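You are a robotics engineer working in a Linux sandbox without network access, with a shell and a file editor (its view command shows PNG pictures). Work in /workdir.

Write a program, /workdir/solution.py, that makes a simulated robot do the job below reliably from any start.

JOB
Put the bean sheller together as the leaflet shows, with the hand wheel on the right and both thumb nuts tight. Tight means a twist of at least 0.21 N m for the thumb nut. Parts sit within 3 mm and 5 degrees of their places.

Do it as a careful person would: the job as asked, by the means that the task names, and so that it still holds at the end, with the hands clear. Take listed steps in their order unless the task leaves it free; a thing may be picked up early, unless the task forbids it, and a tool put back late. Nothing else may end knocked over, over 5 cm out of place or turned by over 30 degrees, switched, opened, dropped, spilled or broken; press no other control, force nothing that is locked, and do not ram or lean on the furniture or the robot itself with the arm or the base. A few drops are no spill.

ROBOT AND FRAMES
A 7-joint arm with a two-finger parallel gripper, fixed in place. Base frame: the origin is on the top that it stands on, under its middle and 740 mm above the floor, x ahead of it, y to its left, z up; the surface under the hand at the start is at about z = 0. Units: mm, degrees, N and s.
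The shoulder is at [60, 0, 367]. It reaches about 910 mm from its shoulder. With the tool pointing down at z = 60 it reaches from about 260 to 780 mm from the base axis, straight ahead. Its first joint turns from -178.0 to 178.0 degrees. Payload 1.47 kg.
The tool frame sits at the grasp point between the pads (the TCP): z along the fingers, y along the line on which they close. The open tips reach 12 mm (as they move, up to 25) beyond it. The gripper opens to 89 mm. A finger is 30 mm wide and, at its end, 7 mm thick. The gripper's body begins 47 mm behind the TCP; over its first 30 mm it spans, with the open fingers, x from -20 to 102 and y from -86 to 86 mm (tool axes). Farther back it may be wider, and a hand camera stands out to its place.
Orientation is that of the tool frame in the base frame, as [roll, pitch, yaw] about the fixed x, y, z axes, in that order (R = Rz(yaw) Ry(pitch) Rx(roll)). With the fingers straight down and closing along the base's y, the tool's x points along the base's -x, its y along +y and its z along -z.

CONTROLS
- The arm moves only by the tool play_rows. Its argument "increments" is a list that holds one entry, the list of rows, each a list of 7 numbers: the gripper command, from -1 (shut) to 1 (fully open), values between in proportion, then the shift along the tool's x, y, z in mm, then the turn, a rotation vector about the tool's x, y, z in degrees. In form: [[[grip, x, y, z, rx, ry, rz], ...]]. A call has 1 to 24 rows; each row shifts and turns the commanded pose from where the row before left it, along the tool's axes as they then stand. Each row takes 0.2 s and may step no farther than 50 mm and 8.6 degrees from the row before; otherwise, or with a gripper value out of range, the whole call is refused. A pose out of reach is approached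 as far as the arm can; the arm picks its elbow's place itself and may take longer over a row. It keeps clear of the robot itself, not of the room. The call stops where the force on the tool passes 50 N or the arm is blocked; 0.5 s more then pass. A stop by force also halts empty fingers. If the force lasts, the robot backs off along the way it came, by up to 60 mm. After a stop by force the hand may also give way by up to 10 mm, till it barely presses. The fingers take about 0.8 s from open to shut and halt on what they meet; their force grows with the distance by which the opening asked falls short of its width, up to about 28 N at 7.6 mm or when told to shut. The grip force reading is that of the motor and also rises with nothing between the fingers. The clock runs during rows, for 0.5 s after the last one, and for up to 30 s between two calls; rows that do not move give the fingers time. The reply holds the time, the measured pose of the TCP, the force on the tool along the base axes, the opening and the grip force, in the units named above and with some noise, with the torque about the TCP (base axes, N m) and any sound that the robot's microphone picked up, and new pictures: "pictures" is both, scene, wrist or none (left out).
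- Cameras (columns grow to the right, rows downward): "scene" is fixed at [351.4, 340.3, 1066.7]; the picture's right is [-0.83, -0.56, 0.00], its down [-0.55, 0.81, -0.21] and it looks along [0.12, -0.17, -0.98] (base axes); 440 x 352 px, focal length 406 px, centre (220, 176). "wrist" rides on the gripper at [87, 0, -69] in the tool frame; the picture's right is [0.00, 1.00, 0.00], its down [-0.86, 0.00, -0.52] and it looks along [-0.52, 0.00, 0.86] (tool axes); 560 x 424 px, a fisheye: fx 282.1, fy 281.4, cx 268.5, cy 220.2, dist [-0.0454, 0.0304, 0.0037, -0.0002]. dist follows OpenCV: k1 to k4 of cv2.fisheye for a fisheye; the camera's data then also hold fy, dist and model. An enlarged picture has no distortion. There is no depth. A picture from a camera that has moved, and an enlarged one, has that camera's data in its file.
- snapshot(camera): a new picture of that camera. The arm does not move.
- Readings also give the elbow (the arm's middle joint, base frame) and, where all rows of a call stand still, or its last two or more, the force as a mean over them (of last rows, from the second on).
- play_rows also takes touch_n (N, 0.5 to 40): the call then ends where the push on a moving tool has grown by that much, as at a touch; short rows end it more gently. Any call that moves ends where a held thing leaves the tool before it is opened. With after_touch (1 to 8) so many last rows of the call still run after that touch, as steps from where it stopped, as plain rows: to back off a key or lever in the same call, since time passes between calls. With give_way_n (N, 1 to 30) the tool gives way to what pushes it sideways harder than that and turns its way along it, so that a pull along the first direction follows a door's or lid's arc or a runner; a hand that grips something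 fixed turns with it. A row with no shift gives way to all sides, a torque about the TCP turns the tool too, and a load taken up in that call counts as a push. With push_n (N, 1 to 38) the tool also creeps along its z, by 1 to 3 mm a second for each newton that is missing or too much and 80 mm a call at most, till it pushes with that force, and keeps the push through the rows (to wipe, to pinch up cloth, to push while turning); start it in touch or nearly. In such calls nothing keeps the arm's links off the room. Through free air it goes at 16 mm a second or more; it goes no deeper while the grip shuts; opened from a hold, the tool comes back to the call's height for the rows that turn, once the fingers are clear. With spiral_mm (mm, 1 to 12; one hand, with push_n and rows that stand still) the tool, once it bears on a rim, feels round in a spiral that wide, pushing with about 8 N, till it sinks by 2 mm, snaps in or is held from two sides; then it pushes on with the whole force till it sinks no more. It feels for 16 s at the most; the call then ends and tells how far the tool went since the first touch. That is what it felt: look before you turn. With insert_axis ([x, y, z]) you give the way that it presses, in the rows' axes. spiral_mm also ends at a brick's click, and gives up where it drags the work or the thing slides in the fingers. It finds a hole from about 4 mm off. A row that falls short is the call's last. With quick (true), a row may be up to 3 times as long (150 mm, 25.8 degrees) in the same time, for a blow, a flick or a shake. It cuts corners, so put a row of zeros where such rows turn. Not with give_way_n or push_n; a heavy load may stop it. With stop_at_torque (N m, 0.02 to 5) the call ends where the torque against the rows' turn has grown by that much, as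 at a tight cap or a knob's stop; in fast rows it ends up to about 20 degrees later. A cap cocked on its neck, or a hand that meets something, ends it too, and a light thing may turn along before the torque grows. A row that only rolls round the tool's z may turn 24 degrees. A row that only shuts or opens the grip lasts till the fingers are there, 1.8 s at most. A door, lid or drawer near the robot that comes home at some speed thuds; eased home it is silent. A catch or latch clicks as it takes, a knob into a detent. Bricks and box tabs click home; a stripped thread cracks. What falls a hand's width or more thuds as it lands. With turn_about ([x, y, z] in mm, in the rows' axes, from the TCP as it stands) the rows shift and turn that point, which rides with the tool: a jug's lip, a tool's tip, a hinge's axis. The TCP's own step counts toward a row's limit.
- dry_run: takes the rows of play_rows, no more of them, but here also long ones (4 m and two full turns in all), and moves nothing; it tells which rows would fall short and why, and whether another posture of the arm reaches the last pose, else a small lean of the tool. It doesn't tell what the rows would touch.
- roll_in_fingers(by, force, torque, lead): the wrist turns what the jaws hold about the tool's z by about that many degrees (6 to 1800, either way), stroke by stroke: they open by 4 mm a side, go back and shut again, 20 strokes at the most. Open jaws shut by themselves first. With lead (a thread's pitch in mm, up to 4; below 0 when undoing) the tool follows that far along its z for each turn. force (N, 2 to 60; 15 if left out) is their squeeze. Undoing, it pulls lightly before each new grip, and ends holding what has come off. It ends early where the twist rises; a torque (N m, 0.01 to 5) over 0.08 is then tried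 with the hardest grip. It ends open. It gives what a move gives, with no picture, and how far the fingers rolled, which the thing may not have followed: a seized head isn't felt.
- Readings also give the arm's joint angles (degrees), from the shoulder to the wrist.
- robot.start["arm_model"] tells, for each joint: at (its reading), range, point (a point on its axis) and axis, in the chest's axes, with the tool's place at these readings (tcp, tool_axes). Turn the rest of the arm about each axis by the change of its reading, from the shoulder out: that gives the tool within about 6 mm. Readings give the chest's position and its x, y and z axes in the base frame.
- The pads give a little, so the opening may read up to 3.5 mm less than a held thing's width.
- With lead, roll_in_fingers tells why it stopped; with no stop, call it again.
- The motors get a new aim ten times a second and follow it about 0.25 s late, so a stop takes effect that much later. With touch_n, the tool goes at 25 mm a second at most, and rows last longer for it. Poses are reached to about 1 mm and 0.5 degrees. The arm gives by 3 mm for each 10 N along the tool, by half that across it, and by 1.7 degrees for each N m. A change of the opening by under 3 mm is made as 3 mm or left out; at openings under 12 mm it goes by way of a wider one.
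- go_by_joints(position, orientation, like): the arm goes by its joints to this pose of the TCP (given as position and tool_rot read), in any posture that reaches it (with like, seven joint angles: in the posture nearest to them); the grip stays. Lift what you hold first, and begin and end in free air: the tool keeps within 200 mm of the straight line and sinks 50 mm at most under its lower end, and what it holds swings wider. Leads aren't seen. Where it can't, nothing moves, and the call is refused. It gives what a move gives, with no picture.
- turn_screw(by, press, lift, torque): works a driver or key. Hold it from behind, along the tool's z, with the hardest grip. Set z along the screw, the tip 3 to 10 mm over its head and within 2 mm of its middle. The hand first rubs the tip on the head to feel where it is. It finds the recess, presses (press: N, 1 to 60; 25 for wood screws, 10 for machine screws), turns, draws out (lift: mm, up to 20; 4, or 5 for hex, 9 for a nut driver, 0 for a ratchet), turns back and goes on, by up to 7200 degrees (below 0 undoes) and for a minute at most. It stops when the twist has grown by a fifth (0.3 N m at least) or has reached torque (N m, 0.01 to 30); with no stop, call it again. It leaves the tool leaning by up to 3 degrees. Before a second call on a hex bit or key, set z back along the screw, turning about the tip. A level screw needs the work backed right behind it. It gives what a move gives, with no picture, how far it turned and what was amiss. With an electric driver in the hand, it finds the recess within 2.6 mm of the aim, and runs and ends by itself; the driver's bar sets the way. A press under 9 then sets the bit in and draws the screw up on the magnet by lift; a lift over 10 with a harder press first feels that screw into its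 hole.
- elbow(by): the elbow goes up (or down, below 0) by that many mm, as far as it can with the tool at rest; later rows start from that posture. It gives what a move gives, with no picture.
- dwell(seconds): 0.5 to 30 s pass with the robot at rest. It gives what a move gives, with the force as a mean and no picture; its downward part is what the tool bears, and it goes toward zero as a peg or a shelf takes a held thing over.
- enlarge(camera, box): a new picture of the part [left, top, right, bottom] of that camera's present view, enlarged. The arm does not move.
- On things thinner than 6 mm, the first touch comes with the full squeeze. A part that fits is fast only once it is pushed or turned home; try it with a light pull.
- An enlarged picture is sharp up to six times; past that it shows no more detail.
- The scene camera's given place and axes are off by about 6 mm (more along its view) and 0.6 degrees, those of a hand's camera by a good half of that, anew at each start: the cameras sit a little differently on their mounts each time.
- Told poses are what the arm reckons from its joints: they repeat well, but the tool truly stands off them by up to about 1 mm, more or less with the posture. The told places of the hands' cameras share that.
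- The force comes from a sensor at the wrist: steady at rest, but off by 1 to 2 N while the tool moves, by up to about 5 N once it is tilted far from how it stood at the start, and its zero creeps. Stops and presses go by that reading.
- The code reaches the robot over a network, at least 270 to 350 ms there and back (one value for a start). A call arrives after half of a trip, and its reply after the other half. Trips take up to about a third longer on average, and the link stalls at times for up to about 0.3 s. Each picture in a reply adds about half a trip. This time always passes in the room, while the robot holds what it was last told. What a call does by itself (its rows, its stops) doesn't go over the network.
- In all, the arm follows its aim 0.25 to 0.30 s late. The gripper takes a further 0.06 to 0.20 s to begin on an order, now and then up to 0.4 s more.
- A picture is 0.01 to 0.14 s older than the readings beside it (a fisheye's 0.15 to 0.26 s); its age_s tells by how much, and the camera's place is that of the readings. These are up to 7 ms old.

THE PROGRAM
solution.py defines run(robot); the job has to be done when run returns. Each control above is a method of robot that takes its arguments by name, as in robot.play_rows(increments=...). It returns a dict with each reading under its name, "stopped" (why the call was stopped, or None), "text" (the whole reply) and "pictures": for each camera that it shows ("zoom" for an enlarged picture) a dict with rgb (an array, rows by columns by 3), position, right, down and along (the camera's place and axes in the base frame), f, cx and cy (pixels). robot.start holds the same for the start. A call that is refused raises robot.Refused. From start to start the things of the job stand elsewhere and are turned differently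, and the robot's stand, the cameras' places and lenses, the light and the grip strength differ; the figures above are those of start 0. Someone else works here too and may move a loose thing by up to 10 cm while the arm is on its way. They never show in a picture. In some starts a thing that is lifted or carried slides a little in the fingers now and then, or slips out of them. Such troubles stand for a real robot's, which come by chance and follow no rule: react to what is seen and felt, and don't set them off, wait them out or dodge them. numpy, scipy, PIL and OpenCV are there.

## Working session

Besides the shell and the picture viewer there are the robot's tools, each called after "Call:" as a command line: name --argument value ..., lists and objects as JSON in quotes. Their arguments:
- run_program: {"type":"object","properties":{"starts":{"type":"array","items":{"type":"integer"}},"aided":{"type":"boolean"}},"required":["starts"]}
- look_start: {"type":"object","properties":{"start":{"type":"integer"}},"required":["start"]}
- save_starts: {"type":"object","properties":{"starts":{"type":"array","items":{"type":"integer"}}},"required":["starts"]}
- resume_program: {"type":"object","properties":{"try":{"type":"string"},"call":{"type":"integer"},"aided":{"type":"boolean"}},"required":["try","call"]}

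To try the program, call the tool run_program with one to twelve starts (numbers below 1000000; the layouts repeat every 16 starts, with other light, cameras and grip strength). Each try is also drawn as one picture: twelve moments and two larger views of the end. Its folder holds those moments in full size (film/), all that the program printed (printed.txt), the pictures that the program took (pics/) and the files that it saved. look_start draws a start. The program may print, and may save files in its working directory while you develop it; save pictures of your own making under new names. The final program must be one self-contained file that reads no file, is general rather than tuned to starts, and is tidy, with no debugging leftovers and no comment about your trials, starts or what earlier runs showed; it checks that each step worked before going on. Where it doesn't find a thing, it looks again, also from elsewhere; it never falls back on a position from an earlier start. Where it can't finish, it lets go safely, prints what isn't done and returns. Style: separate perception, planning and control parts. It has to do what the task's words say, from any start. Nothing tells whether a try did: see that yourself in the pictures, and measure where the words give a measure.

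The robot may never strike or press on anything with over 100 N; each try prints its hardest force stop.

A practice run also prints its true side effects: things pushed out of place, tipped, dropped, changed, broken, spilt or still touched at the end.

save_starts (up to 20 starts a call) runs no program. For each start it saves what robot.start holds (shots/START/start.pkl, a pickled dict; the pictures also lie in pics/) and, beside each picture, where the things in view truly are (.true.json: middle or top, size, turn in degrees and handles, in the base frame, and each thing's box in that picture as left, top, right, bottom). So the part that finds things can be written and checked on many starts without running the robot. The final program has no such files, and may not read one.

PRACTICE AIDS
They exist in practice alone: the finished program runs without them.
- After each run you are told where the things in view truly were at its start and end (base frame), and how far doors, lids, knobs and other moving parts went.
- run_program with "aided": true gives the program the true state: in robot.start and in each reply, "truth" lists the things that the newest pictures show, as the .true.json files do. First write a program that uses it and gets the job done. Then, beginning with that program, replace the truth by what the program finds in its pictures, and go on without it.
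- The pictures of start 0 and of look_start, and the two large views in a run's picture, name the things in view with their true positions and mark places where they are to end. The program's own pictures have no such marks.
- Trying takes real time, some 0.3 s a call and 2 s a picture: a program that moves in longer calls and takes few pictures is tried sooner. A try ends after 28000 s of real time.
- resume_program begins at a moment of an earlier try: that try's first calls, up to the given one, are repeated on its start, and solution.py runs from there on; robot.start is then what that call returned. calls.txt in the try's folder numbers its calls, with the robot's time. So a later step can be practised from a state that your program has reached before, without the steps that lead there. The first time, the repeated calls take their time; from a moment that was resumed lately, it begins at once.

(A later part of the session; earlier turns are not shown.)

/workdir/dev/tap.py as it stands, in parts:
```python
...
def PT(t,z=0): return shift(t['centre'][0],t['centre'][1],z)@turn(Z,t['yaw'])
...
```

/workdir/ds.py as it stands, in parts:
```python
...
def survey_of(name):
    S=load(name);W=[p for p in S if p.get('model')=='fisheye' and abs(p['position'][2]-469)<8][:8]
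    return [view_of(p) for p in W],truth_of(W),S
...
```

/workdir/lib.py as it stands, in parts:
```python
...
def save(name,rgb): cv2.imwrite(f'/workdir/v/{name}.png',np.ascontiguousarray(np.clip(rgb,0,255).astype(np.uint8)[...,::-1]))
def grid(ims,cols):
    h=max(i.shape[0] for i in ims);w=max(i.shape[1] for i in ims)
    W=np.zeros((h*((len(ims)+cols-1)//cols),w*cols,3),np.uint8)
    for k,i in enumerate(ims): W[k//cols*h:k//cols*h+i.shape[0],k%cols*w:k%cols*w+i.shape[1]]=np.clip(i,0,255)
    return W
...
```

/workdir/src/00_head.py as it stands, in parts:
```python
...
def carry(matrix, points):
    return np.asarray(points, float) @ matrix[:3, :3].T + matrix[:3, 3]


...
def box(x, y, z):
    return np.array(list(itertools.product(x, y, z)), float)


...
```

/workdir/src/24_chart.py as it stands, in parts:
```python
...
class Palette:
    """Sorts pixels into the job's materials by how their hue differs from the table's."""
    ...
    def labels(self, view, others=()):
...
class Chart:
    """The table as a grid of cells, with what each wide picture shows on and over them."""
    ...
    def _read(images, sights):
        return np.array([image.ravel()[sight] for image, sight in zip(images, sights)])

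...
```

```bash
cd /workdir && cat dev/tap.py dev/truth.py mock.py lib.py ds.py c2.py t4.py; ls runs runs/026* | head -100
```

```text
import pickle,traceback,time
np.set_printoptions(suppress=True,precision=2,linewidth=190)
KN={'sheller frame':FRAME,'roller bearing':BEARING,'drive roller':DRIVE_ROLLER,'pressure roller':PRESSURE_ROLLER,'feed chute':CHUTE,'finger guard':GUARD,'thumb nut':NUT,'sheller leaflet':LEAFLET,'roller rest':REST}
def PT(t,z=0): return shift(t['centre'][0],t['centre'][1],z)@turn(Z,t['yaw'])
LOG=open('log.txt','w');SHOTS=[];TAP=None
def log(*a): print(f'#{TAP.n} p{len(SHOTS)-1}',*a,file=LOG,flush=True)
def six(a,b,axes=np.eye(3),pivot=None):
    d=offset_between(a,b,a[:3,3] if pivot is None else pivot);return np.r_[d[:3]@axes,np.degrees(d[3:]@axes)].round(1)
class Tap:
    def __init__(s,r): s.r=r;s.start=r.start;s.Refused=r.Refused;s.n=0;s.last=r.start;s.truth=None;s.tag='';s.known={}
    def __getattr__(s,name):
        def f(**k):
            try: r=getattr(s.r,name)(**k)
            except s.r.Refused as e: log('   REFUSED',name,str(e)[:200]);raise
            s.n+=1
            if 'position' in r: s.last=r
            l=s.last
            if r.get('pictures'): s.truth=r.get('truth')
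            for p in r.get('pictures',{}).values(): SHOTS.append(dict(p,call=s.n,tag=s.tag,truth=r.get('truth'),tool=pose(l['position'],Rotation.from_euler('xyz',l['tool_rot'],degrees=True).as_matrix()),opening=l['grip_width']))
            if r.get('stopped') and 'as much as was asked' not in r['stopped'] and 'amount asked' not in r['stopped']: log('   STOP',name,r['stopped'][:110],r.get('force'),r.get('position'),r.get('grip_width'))
            for key in r:
                if 'sound' in key or 'heard' in key or 'micro' in key:
                    if r[key]: log('   SOUND',r[key])
            return r
        return f
def watch(cls,name,after=None,before=None):
    inner=getattr(cls,name)
    def f(s,*a,**k):
        old,TAP.tag=TAP.tag,name;b=before(s,*a) if before else None
        try: r=inner(s,*a,**k)
        except Trouble as e: log(' TROUBLE in',name,e);raise
        finally: TAP.tag=old
        if after: log(' ',name,*after(s,r,b,*a))
        return r
    setattr(cls,name,f)
LAST=[]
_refine=refine
def refine(*a,**k):
    f=_refine(*a,**k);LAST.append(round(f.support,2));return f
def sup():
    r=list(LAST);LAST.clear();return r if len(r)<4 else max(r)
watch(Scout,'measure',lambda s,r,b,th:(th.kind.name,six(b,th.place,b[:3,:3]),sup()),lambda s,th:(LAST.clear(),th.place)[1])
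watch(Scout,'measure_load',lambda s,r,b:(six(b,s.world.load.place),sup()),lambda s:(LAST.clear(),s.world.load.place)[1])
watch(Scout,'align',lambda s,r,b:(six(b[0],s.world.load.place),six(b[1],s.world.frame.place,b[1][:3,:3]),sup()),lambda s:(LAST.clear(),s.world.load.place,s.world.frame.place)[1:])
watch(Scout,'inspect',lambda s,r,b,seat,*_:(r and round(r,1),sup(),[(t['centre'][2],t['tilt']) for t in TAP.truth or [] if KN.get(t['name']) is seat.kind and np.linalg.norm(t['centre']-carry(s.world.frame.place@seat.place,seat.kind.shape.middle))<20]),lambda *a:LAST.clear())
watch(Scout,'calibrate',lambda s,r,b:(six(np.eye(4),s.arm.camera.mount),))
watch(Job,'fill',None,lambda s,seat,*_:log('SEAT',seat.name,TAP.last['clock']))
watch(Job,'pick',lambda s,r,b,th,g,st:(th.middle.round(),'tilt',round(tilt(st.tool)),'cost',round(st.cost,1),'w',g.width,s.arm.opening,st.joints.round()))
watch(Job,'lower',lambda s,r,b,seat,T:(r,six(T,s.arm.tool,s.world.frame.place[:3,:3]),s.arm.push[:3].round(),s.arm.joints.round()))
watch(Job,'set_down',lambda s,r,b,g,st:(g[:3,3].round(),))
watch(Job,'press_home',lambda *a:())
watch(Job,'draw_up',lambda s,r,b,sw:(round(r,2),sw))
watch(Job,'tighten',lambda s,*a:())
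watch(Job,'bring');watch(Job,'take_stock')
watch(Arm,'push_down',lambda s,r,b,h,*_:(round(s.tool[2,3]-h,1),s.push[:3].round(),s.opening))
_run=run
def run(robot):
    global TAP
    TAP=Tap(robot)
    try: _run(TAP)
    except Exception: log(traceback.format_exc()[-1500:]);print('crash')
    log('END',TAP.last['clock'],'cpu',round(time.process_time()))
    pickle.dump(SHOTS,open('shots.pkl','wb'))


def thing_of(t):
    k=KN[t['name']];c=t['centre']
    if k is DRIVE_ROLLER: T=PT(t,36)@shift(-8) if c[2]>33 else PT(t)@k.lying(k.upright)
    elif k is PRESSURE_ROLLER: T=PT(t,c[2])
    else:
        if t['tilt']>5 or t['foot_top_z'][0]>2: return None
        T=PT(t)
    return Thing(k,T)
def survey(s):
    a,w=s.arm,s.world;tr={};first=not w.things;TAP.tag='survey'
    if first: a.rise_to(400)
    for az in range(-98,71,24):
        q=posture(over_table(az,330,400))
        if first: a.swing(q)
        else: travel(a,w,q)
        a.look()
        for t in TAP.truth:
            if t['name'] in KN: tr[(t['name'],tuple(np.round(np.array(t['centre'])/8)))]=t
    F=[thing_of(t) for t in tr.values() if t['name']=='sheller frame'][-1];things=[]
    for t in tr.values():
        k=KN[t['name']];c=np.array(t['centre'])
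        if any(seat.kind is k and np.linalg.norm(c-carry(F.place@pl,k.shape.middle))<12 for seat,pl in w.built.items()): continue
        if w.load and t['foot_top_z'][0]>200: continue
        th=thing_of(t)
        if th is None:
            log('ODD',t)
            for q in lookouts(Room(w),c,a.opening)[:3]: travel(a,w,q);a.look();a.look_closely(c[None],k.shape.radius+15)
        else:
            if not first and not any(o.kind is k and np.linalg.norm(o.middle-th.middle)<5 for o in w.things): log('MOVED',t)
            things.append(th)
    w.things=things
    if first:
        L=w.of_kind(LEAFLET)[0].place
        for nrm,p in((-L[:3,1],carry(L,(0,105,0))),(L[:3,0],carry(L,(-560,0,0)))): w.walls.append((nrm,nrm@p))
        w.table_edges=w.walls+[(L[:3,1],L[:3,1]@carry(L,(0,-690,0)))]
        s.calibrate()
Scout.survey=survey;Job.ATTEMPTS=4
# kinematic smoke test of the job logic
import sys,os,glob,pickle
src=''.join(open(f).read() for f in sorted(glob.glob('src/*.py'))+['dev/tap.py','dev/truth.py']);exec(compile(src,'sol','exec'))
class Refused(Exception): pass
class Mock:
    Refused=Refused
    def __init__(s,n):
        S=pickle.load(open(glob.glob(f'runs/01[14]_start{96+n}/shots.pkl')[0],'rb'));s.tr=list({(t['name'],tuple(t['centre'])):t for p in S for t in p.get('truth') or []}.values())
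        s.pic=[p for p in S if p.get('model')=='fisheye'][0];s.q=TUCKED.copy();s.T=forward(s.q)[0];s.w=88.7;s.mz=0;s.turned=0;s.t=0;s.start=s.rep();s.start['pictures']={'wrist':s.p()}
    def p(s):
        C=s.T@CAMERA_ON_TOOL;return dict(s.pic,position=C[:3,3],right=C[:3,0],down=C[:3,1],along=C[:3,2])
    def rep(s,st=None): return {'clock':round(s.t),'position':s.T[:3,3],'tool_rot':Rotation.from_matrix(s.T[:3,:3]).as_euler('xyz',degrees=True),'joint angles':s.q,'force':[0,0,0],'moment':[0,0,s.mz],'grip_width':s.w,'stopped':st}
    def play_rows(s,increments,**k):
        rows=increments[0];assert 1<=len(rows)<=24;s.t+=.8
        for r in rows:
            assert np.linalg.norm(r[1:4])<=50 and (np.linalg.norm(r[4:])<=8.6 or (abs(r[6])<=24 and r[4]==r[5]==0)),r
            s.T=s.T@twist(np.r_[r[1:4],np.radians(r[4:])]);q=posture(s.T,s.q);s.t+=.2
            if q is None: log('UNREACHABLE',s.T[:3,3])
            else:
                if np.abs(q-s.q).max()>40: log('JUMP',s.q.round(),q.round())
                s.q=q
            s.w=max((r[0]+1)*44.4,WIDTH[0] if r[0]==-1 else 0)
        s.mz=.4 if rows[0][6]==3 and s.turned>1500 else 0
        if s.mz: s.turned=0
        if 'stop_at_torque' in k:
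            s.turned+=sum(r[6] for r in rows)
            if s.turned>1500: return s.rep('torque amount asked')
        return s.rep()
    def go_by_joints(s,position,orientation,like): s.q=np.array(like);s.T=forward(s.q)[0];s.t+=3;return s.rep()
    def dwell(s,seconds): s.t+=1;return s.rep()
    def snapshot(s,camera): return {'pictures':{'wrist':s.p()},'truth':s.tr}
    def enlarge(s,camera,box): return {'pictures':{'zoom':s.p()},'truth':s.tr}
WIDTH=[0]
_pick=Job.pick
def pick(s,th,g,st): WIDTH[0]=g.width;return _pick(s,th,g,st)
Job.pick=pick
search=lambda shape,place,*a,**k:place
def refine(shape,start,*a,**k): return Fit(start,.7)
calibrate=lambda shape,place,views:(np.eye(4),place)
for n in eval(sys.argv[1]):
    LOG=open(f'v/mock{n}.txt','w');t0=time.time();run(Mock(n));SHOTS.clear();print(n,round(time.time()-t0),os.popen(f'grep -E "TROUBLE|JUMP|UNREACH|Error|END|set_down" v/mock{n}.txt | cut -c1-150| uniq | head -6').read())
import glob,pickle,sys,time
for _f in sorted(glob.glob('/workdir/src/*.py')): exec(compile(open(_f).read(),_f,'exec'))
np.set_printoptions(suppress=True,precision=2,linewidth=170)
def load(pat): return pickle.load(open(glob.glob(f'/workdir/runs/{pat}/shots.pkl')[0],'rb'))
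def save(name,rgb): cv2.imwrite(f'/workdir/v/{name}.png',np.ascontiguousarray(np.clip(rgb,0,255).astype(np.uint8)[...,::-1]))
def grid(ims,cols):
    h=max(i.shape[0] for i in ims);w=max(i.shape[1] for i in ims)
    W=np.zeros((h*((len(ims)+cols-1)//cols),w*cols,3),np.uint8)
    for k,i in enumerate(ims): W[k//cols*h:k//cols*h+i.shape[0],k%cols*w:k%cols*w+i.shape[1]]=np.clip(i,0,255)
    return W
def P(x,y,yaw,z=0): return shift(x,y,z)@turn(Z,yaw)
def PT(t,z=0): return P(t['centre'][0],t['centre'][1],t['yaw'],z)
def overlay(v,bodies,k=1.0,gamma=.8,col=(255,0,0),others=()):
    im=cv2.resize((255*(v.rgb/255)**gamma).astype(np.uint8),None,fx=k,fy=k,interpolation=cv2.INTER_CUBIC)
    for sh,T in bodies:
        L=outline(sh,T,v,[b for b in bodies if b[1] is not T]+list(others),spacing=4/k)
        for u in (v.project(carry(T,L.points))+.5)*k-.5: cv2.circle(im,tuple(np.round(u*8).astype(int)),6,col,-1,cv2.LINE_AA,3)
    return im
def truth_of(S):
    out={}
    for p in S:
        for t in p.get('truth') or []: out[(t['name'],tuple(t['centre']))]=t
    return list(out.values())
exec(open('lib.py').read())
import os
KN={'sheller frame':FRAME,'roller bearing':BEARING,'drive roller':DRIVE_ROLLER,'pressure roller':PRESSURE_ROLLER,'feed chute':CHUTE,'finger guard':GUARD,'thumb nut':NUT,'sheller leaflet':LEAFLET,'roller rest':REST}
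def thing_of(t):
    k=KN[t['name']];c=t['centre']
    if k is DRIVE_ROLLER: T=PT(t,36)@shift(-8) if c[2]>33 else PT(t)@k.lying(k.upright)
    elif k is PRESSURE_ROLLER: T=PT(t,c[2])
    else: T=PT(t)
    return Thing(k,T)
def tool_of(p):
    C=pose(p['position'],np.array([p['right'],p['down'],p['along']]).T);return C@inverse(CAMERA_ON_TOOL)
def view_of(p,mount=None): return View(p,mount,[(hand_shape(round(p.get('opening',89))),p['tool'] if 'tool' in p else tool_of(p))])
def survey_of(name):
    S=load(name);W=[p for p in S if p.get('model')=='fisheye' and abs(p['position'][2]-469)<8][:8]
    return [view_of(p) for p in W],truth_of(W),S
NAMES=sorted(os.path.basename(os.path.dirname(f)) for f in glob.glob('runs/01[14]_*/shots.pkl')+glob.glob('runs/026_*/shots.pkl'))
if __name__=='__main__':
    for n in NAMES:
        V,T,S=survey_of(n);print(n,len(V),len(T),np.median(V[4].rgb[50:250,150:400].reshape(-1,3),0),end=' | ')
exec(open('ds.py').read().split("if __name__")[0])
ORDER=[FRAME,GUARD,DRIVE_ROLLER,PRESSURE_ROLLER,REST,CHUTE,BEARING,NUT]
ims=[]
for n in eval(sys.argv[1]):
    V,T,S=survey_of(n);t0=time.time();pal=Palette(V);ch=Chart(V,pal);th=[thing_of(t) for t in T if t['name'] in KN];out=[]
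    LT=[t for t in T if 'leaflet' in t['name']]
    im=np.zeros(ch.cells.shape,np.uint8);im[ch.bare.any(0)]=(120,90,50);im[~ch.on_table]//=2
    px=lambda p:np.round((np.asarray(p)[...,:2]-ch.cells[0,0,:2])/4).astype(np.int32)
    for i in range(3):
        L=ch.leaflet()
        if L is None: break
        ch.claim(Thing(LEAFLET,L));cv2.polylines(im,[px(carry(L,box((-210,210),(-96,96),(0,))[[0,1,3,2]]))],True,(255,255,255))
        d=[(np.linalg.norm(L[:2,3]-t['centre'][:2]),t) for t in LT]
        out.append('L'+(str(np.r_[(L[:3,3]-min(d,key=lambda e:e[0])[1]['centre'])@L[:3,:2],wrap(heading(L[:3,0])-min(d,key=lambda e:e[0])[1]['yaw'])].round()) if d and min(e[0] for e in d)<100 else '?'))
    for k in ORDER:
        sp=ch.spots(k);mine=[t for t in th if t.kind is k];hit=[]
        for t in mine:
            d=[np.linalg.norm((s-t.middle)[:2]) for s,_ in sp]
            if d and min(d)<.5*k.shape.radius+12: hit.append(f'{min(d):.0f}/{sp[np.argmin(d)][1]:.1f}')
            else: hit.append('MISS')
        out.append(f'{k.name[:3]} {len(sp)}:'+','.join(hit))
        for t in mine: ch.claim(t);cv2.circle(im,tuple(px(t.middle)),3,(0,255,0),-1)
    C=ch.clutter()
    for sh,_ in C: cv2.rectangle(im,tuple(px(sh.low)),tuple(px(sh.high)),(int(min(255,60+sh.high[2])),0,int(255-sh.high[2]*.9)),-1)
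    print(n[-3:],f'{time.time()-t0:.0f}s',' '.join(out),len(C),min(round(min(sh.distance(t.kind.shape.skin@t.place[:3,:3].T+t.place[:3,3]).min() for sh,_ in C)) for t in th if t.kind is not LEAFLET) if C else '');ims.append(im[::-1,:,:][:, 30:])
save(sys.argv[2],grid(ims[:10],5))
exec(open('lib.py').read())
import json
KN={'sheller frame':FRAME,'roller bearing':BEARING,'drive roller':DRIVE_ROLLER,'pressure roller':PRESSURE_ROLLER,'feed chute':CHUTE,'finger guard':GUARD,'thumb nut':NUT,'sheller leaflet':LEAFLET,'roller rest':REST}
def thing_of(t):
    k=KN[t['name']];c=t['centre']
    if k is DRIVE_ROLLER: T=PT(t,36)@shift(-8) if c[2]>33 else PT(t)@k.lying(k.upright)
    elif k is PRESSURE_ROLLER: T=PT(t,c[2])
    else: T=PT(t)
    return Thing(k,T)
def layout(n):
    w=World([thing_of(t) for t in truth_of(load(f'01[14]_start{96+n}')) if t['name'] in KN])
    L=w.of_kind(LEAFLET)[0].place
    for nrm,p in((-L[:3,1],carry(L,(0,105,0))),(L[:3,0],carry(L,(-560,0,0)))): w.walls.append((nrm,nrm@p))
    w.table_edges=w.walls+[(L[:3,1],L[:3,1]@carry(L,(0,-690,0)))]
    return w
if __name__=='__main__':
  for n in eval(sys.argv[1]):
    w=layout(n);out=[];t0=time.time();q=TUCKED
    for seat in SEATS:
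        c=[p for p in (plan_fitting(w,t,seat) for t in w.of_kind(seat.kind)) if p]
        if not c:
            t1=time.time();c2=[p for p in (plan_setting_down(w,t) for t in w.of_kind(seat.kind)) if p]
            if c2:
                p=min(c2,key=lambda p:p.cost);out.append(f'[STAGE {p.cost:.1f} t{tilt(p.pick.tool):.0f} {p.goal[:2,3].round()} {time.time()-t1:.0f}s]');p.thing.place=p.goal;c=[p for p in [plan_fitting(w,p.thing,seat)] if p]
        if not c: out.append(f'{seat.kind.name[:5]}:'+('NONE' if w.of_kind(seat.kind) else '-'));th=(w.of_kind(seat.kind) or [None])[0]
        else:
            p=min(c,key=lambda p:p.cost);th=p.thing
            r1=plan_route(Room(w),q,p.pick.joints,p.grip.opening);r2=plan_route(Room(w,th),p.pick.joints,p.put.joints,p.grip.width,Load(th.kind,inverse(p.grip.tool),p.grip));q=p.put.joints
            out.append(f'{seat.kind.name[:5]}:{p.cost:.1f} t{tilt(p.pick.tool):.0f}/{tilt(p.put.tool):.0f} r{len(r1 or [])}{len(r2 or [])}')
        if th: w.things.remove(th)
        w.built[seat]=seat.place
    print(n,round(time.time()-t0),' | '.join(o for o in out if 'NONE' in o or 'STAGE' in o or float(o.split(':')[1].split()[0])>6))
runs:
002_start1
003_start3
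004_start3
005_start14
007_start0
008_start14
009_start0
010_start0
011_start100
011_start101
011_start102
011_start103
011_start96
011_start97
011_start98
011_start99
012_start104
012_start105
012_start106
012_start107
012_start108
012_start109
012_start110
012_start111
013_start104
014_start104
014_start105
014_start106
014_start107
014_start108
014_start109
014_start110
014_start111
015_start111
016_start111
017_start111
018_start111
019_start111
020_start111
021_start111
022_start111
023_start111
024_start111
025_start111
026_start112
026_start113
026_start114
026_start115
026_start116
026_start117
026_start118
026_start120
026_start121
026_start123
026_start124
026_start126

runs/026_start112:
calls.txt
film
film.png
log.txt
pics
printed.txt
shots.pkl
solution.py

runs/026_start113:
calls.txt
film
film.png
log.txt
pics
printed.txt
shots.pkl
solution.py

runs/026_start114:
calls.txt
film
film.png
log.txt
pics
printed.txt
shots.pkl
solution.py

runs/026_start115:
calls.txt
film
film.png
log.txt
pics
printed.txt
shots.pkl
solution.py

runs/026_start116:
calls.txt
```

```bash
cd /workdir && cat c1.py && cat > s0.py <<'E'
exec(open('ds.py').read().split("if __name__")[0])
V,T,S=survey_of(sys.argv[1])
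pal=Palette(V)
COL=np.array([(150,110,60),(0,200,0),(255,220,0),(160,60,20),(0,0,0),(230,230,255),(255,0,255),(60,60,90)],np.uint8)
save('a',grid([cv2.resize(v.rgb,None,fx=.75,fy=.75,interpolation=cv2.INTER_AREA) for v in V]+[cv2.resize(COL[pal.labels(v)],None,fx=.75,fy=.75,interpolation=cv2.INTER_NEAREST) for v in V],4))
for t in T: print(t['name'],t['centre'],t['yaw'])
E
python3 s0.py 026_start112
```

```text
exec(open('ds.py').read().split("if __name__")[0])
COL=np.array([(200,160,100),(0,200,0),(255,255,0),(150,50,0),(0,0,0),(255,255,255),(255,0,255),(90,90,160)],np.uint8)
ims=[]
for n,k in (('026_start117',3),('011_start97',3),('014_start106',2),('026_start113',4),('011_start103',1),('026_start123',3)):
    V,T,S=survey_of(n);t0=time.time();pal=Palette(V);ch=Chart(V,pal,[()]*8);print(pal.table,time.time()-t0,V[0].focal,V[0].centre,[np.hypot(*(np.argwhere(v.rgb.max(2)>45)[:,::-1]-v.centre).T).max()/v.focal[0] for v in V[:1]])
    ims.append(np.hstack([V[k].rgb,COL[ch.labels[k]]]))
save('a',cv2.resize(grid(ims,2),None,fx=.8,fy=.8,interpolation=cv2.INTER_AREA))
sheller frame [533.0, 58.0, 63.0] -47.0
roller bearing [695.0, 324.0, 14.0] 43.0
roller bearing [589.0, 334.0, 14.0] -30.0
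roller bearing [429.0, 160.0, 14.0] 96.0
roller bearing [665.0, 284.0, 14.0] 123.0
drive roller [317.0, -58.0, 36.0] -162.0
pressure roller [347.0, -124.0, 36.0] -162.0
feed chute [572.0, 457.0, 37.0] 125.0
finger guard [822.0, 234.0, 18.0] -138.0
thumb nut [524.0, -281.0, 9.0] -11.0
thumb nut [483.0, -226.0, 9.0] -27.0
allspice jar [64.0, -352.0, 41.0] -137.0
thyme jar [8.0, -407.0, 41.0] -141.0
celery salt jar [119.0, -297.0, 41.0] -138.0
bouillon jar [120.0, -409.0, 41.0] -133.0
jar sifter [9.0, -302.0, 8.0] -135.0
onion powder jar [175.0, -354.0, 41.0] -128.0
roller rest [335.0, -89.0, 20.0] -162.0
sheller leaflet [703.0, -79.0, 133.0] -133.0
```

View /workdir/v/a.png

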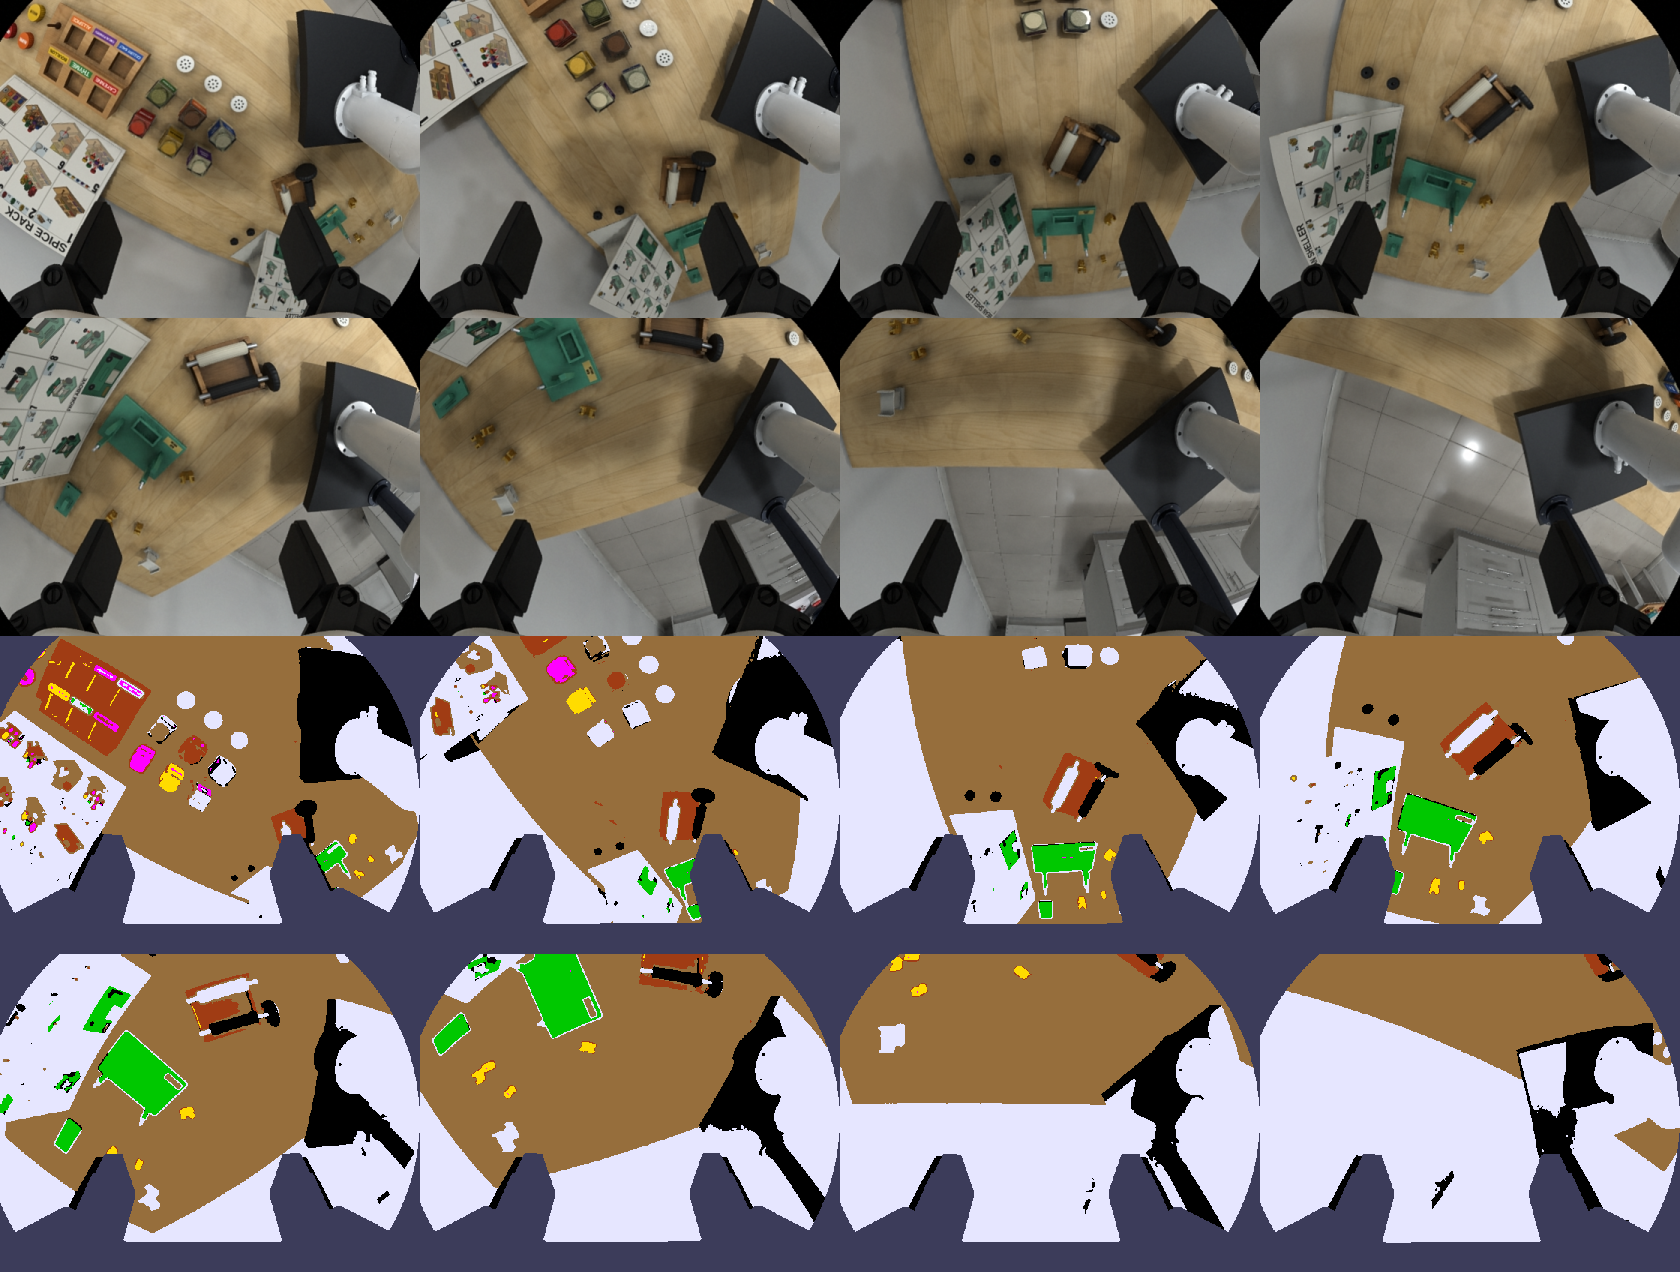

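```bash
cd /workdir && cat > s1.py <<'E'
exec(open('ds.py').read().split("if __name__")[0])
ims=[]
for n in eval(sys.argv[1]):
    V,T,S=survey_of(n);pal=Palette(V);ch=Chart(V,pal)
    seen = ch._read(ch.labels, ch.sights[0]);known = ch.on_table & (seen != UNSEEN).any(0)
    ev=np.where(ch.bare.any(0), 0, np.where(known, 1, 0.4))
    im=np.repeat((ev*255).astype(np.uint8)[...,None],3,2).copy()
    px=lambda p:np.round((np.asarray(p)[...,:2]-ch.cells[0,0,:2])/4).astype(np.int32)
    for t in T:
        if 'leaflet' in t['name']: cv2.polylines(im,[px(carry(PT(t),box((-210,210),(-96,96),(0,))[[0,1,3,2]]))],True,(255,0,0))
    ims.append(im[::-1][:,30:])
save('a',grid(ims,4))
E
python3 s1.py "[n for n in NAMES if n[:2]=='01'][:16:2]"
```

```text
(no output)
```

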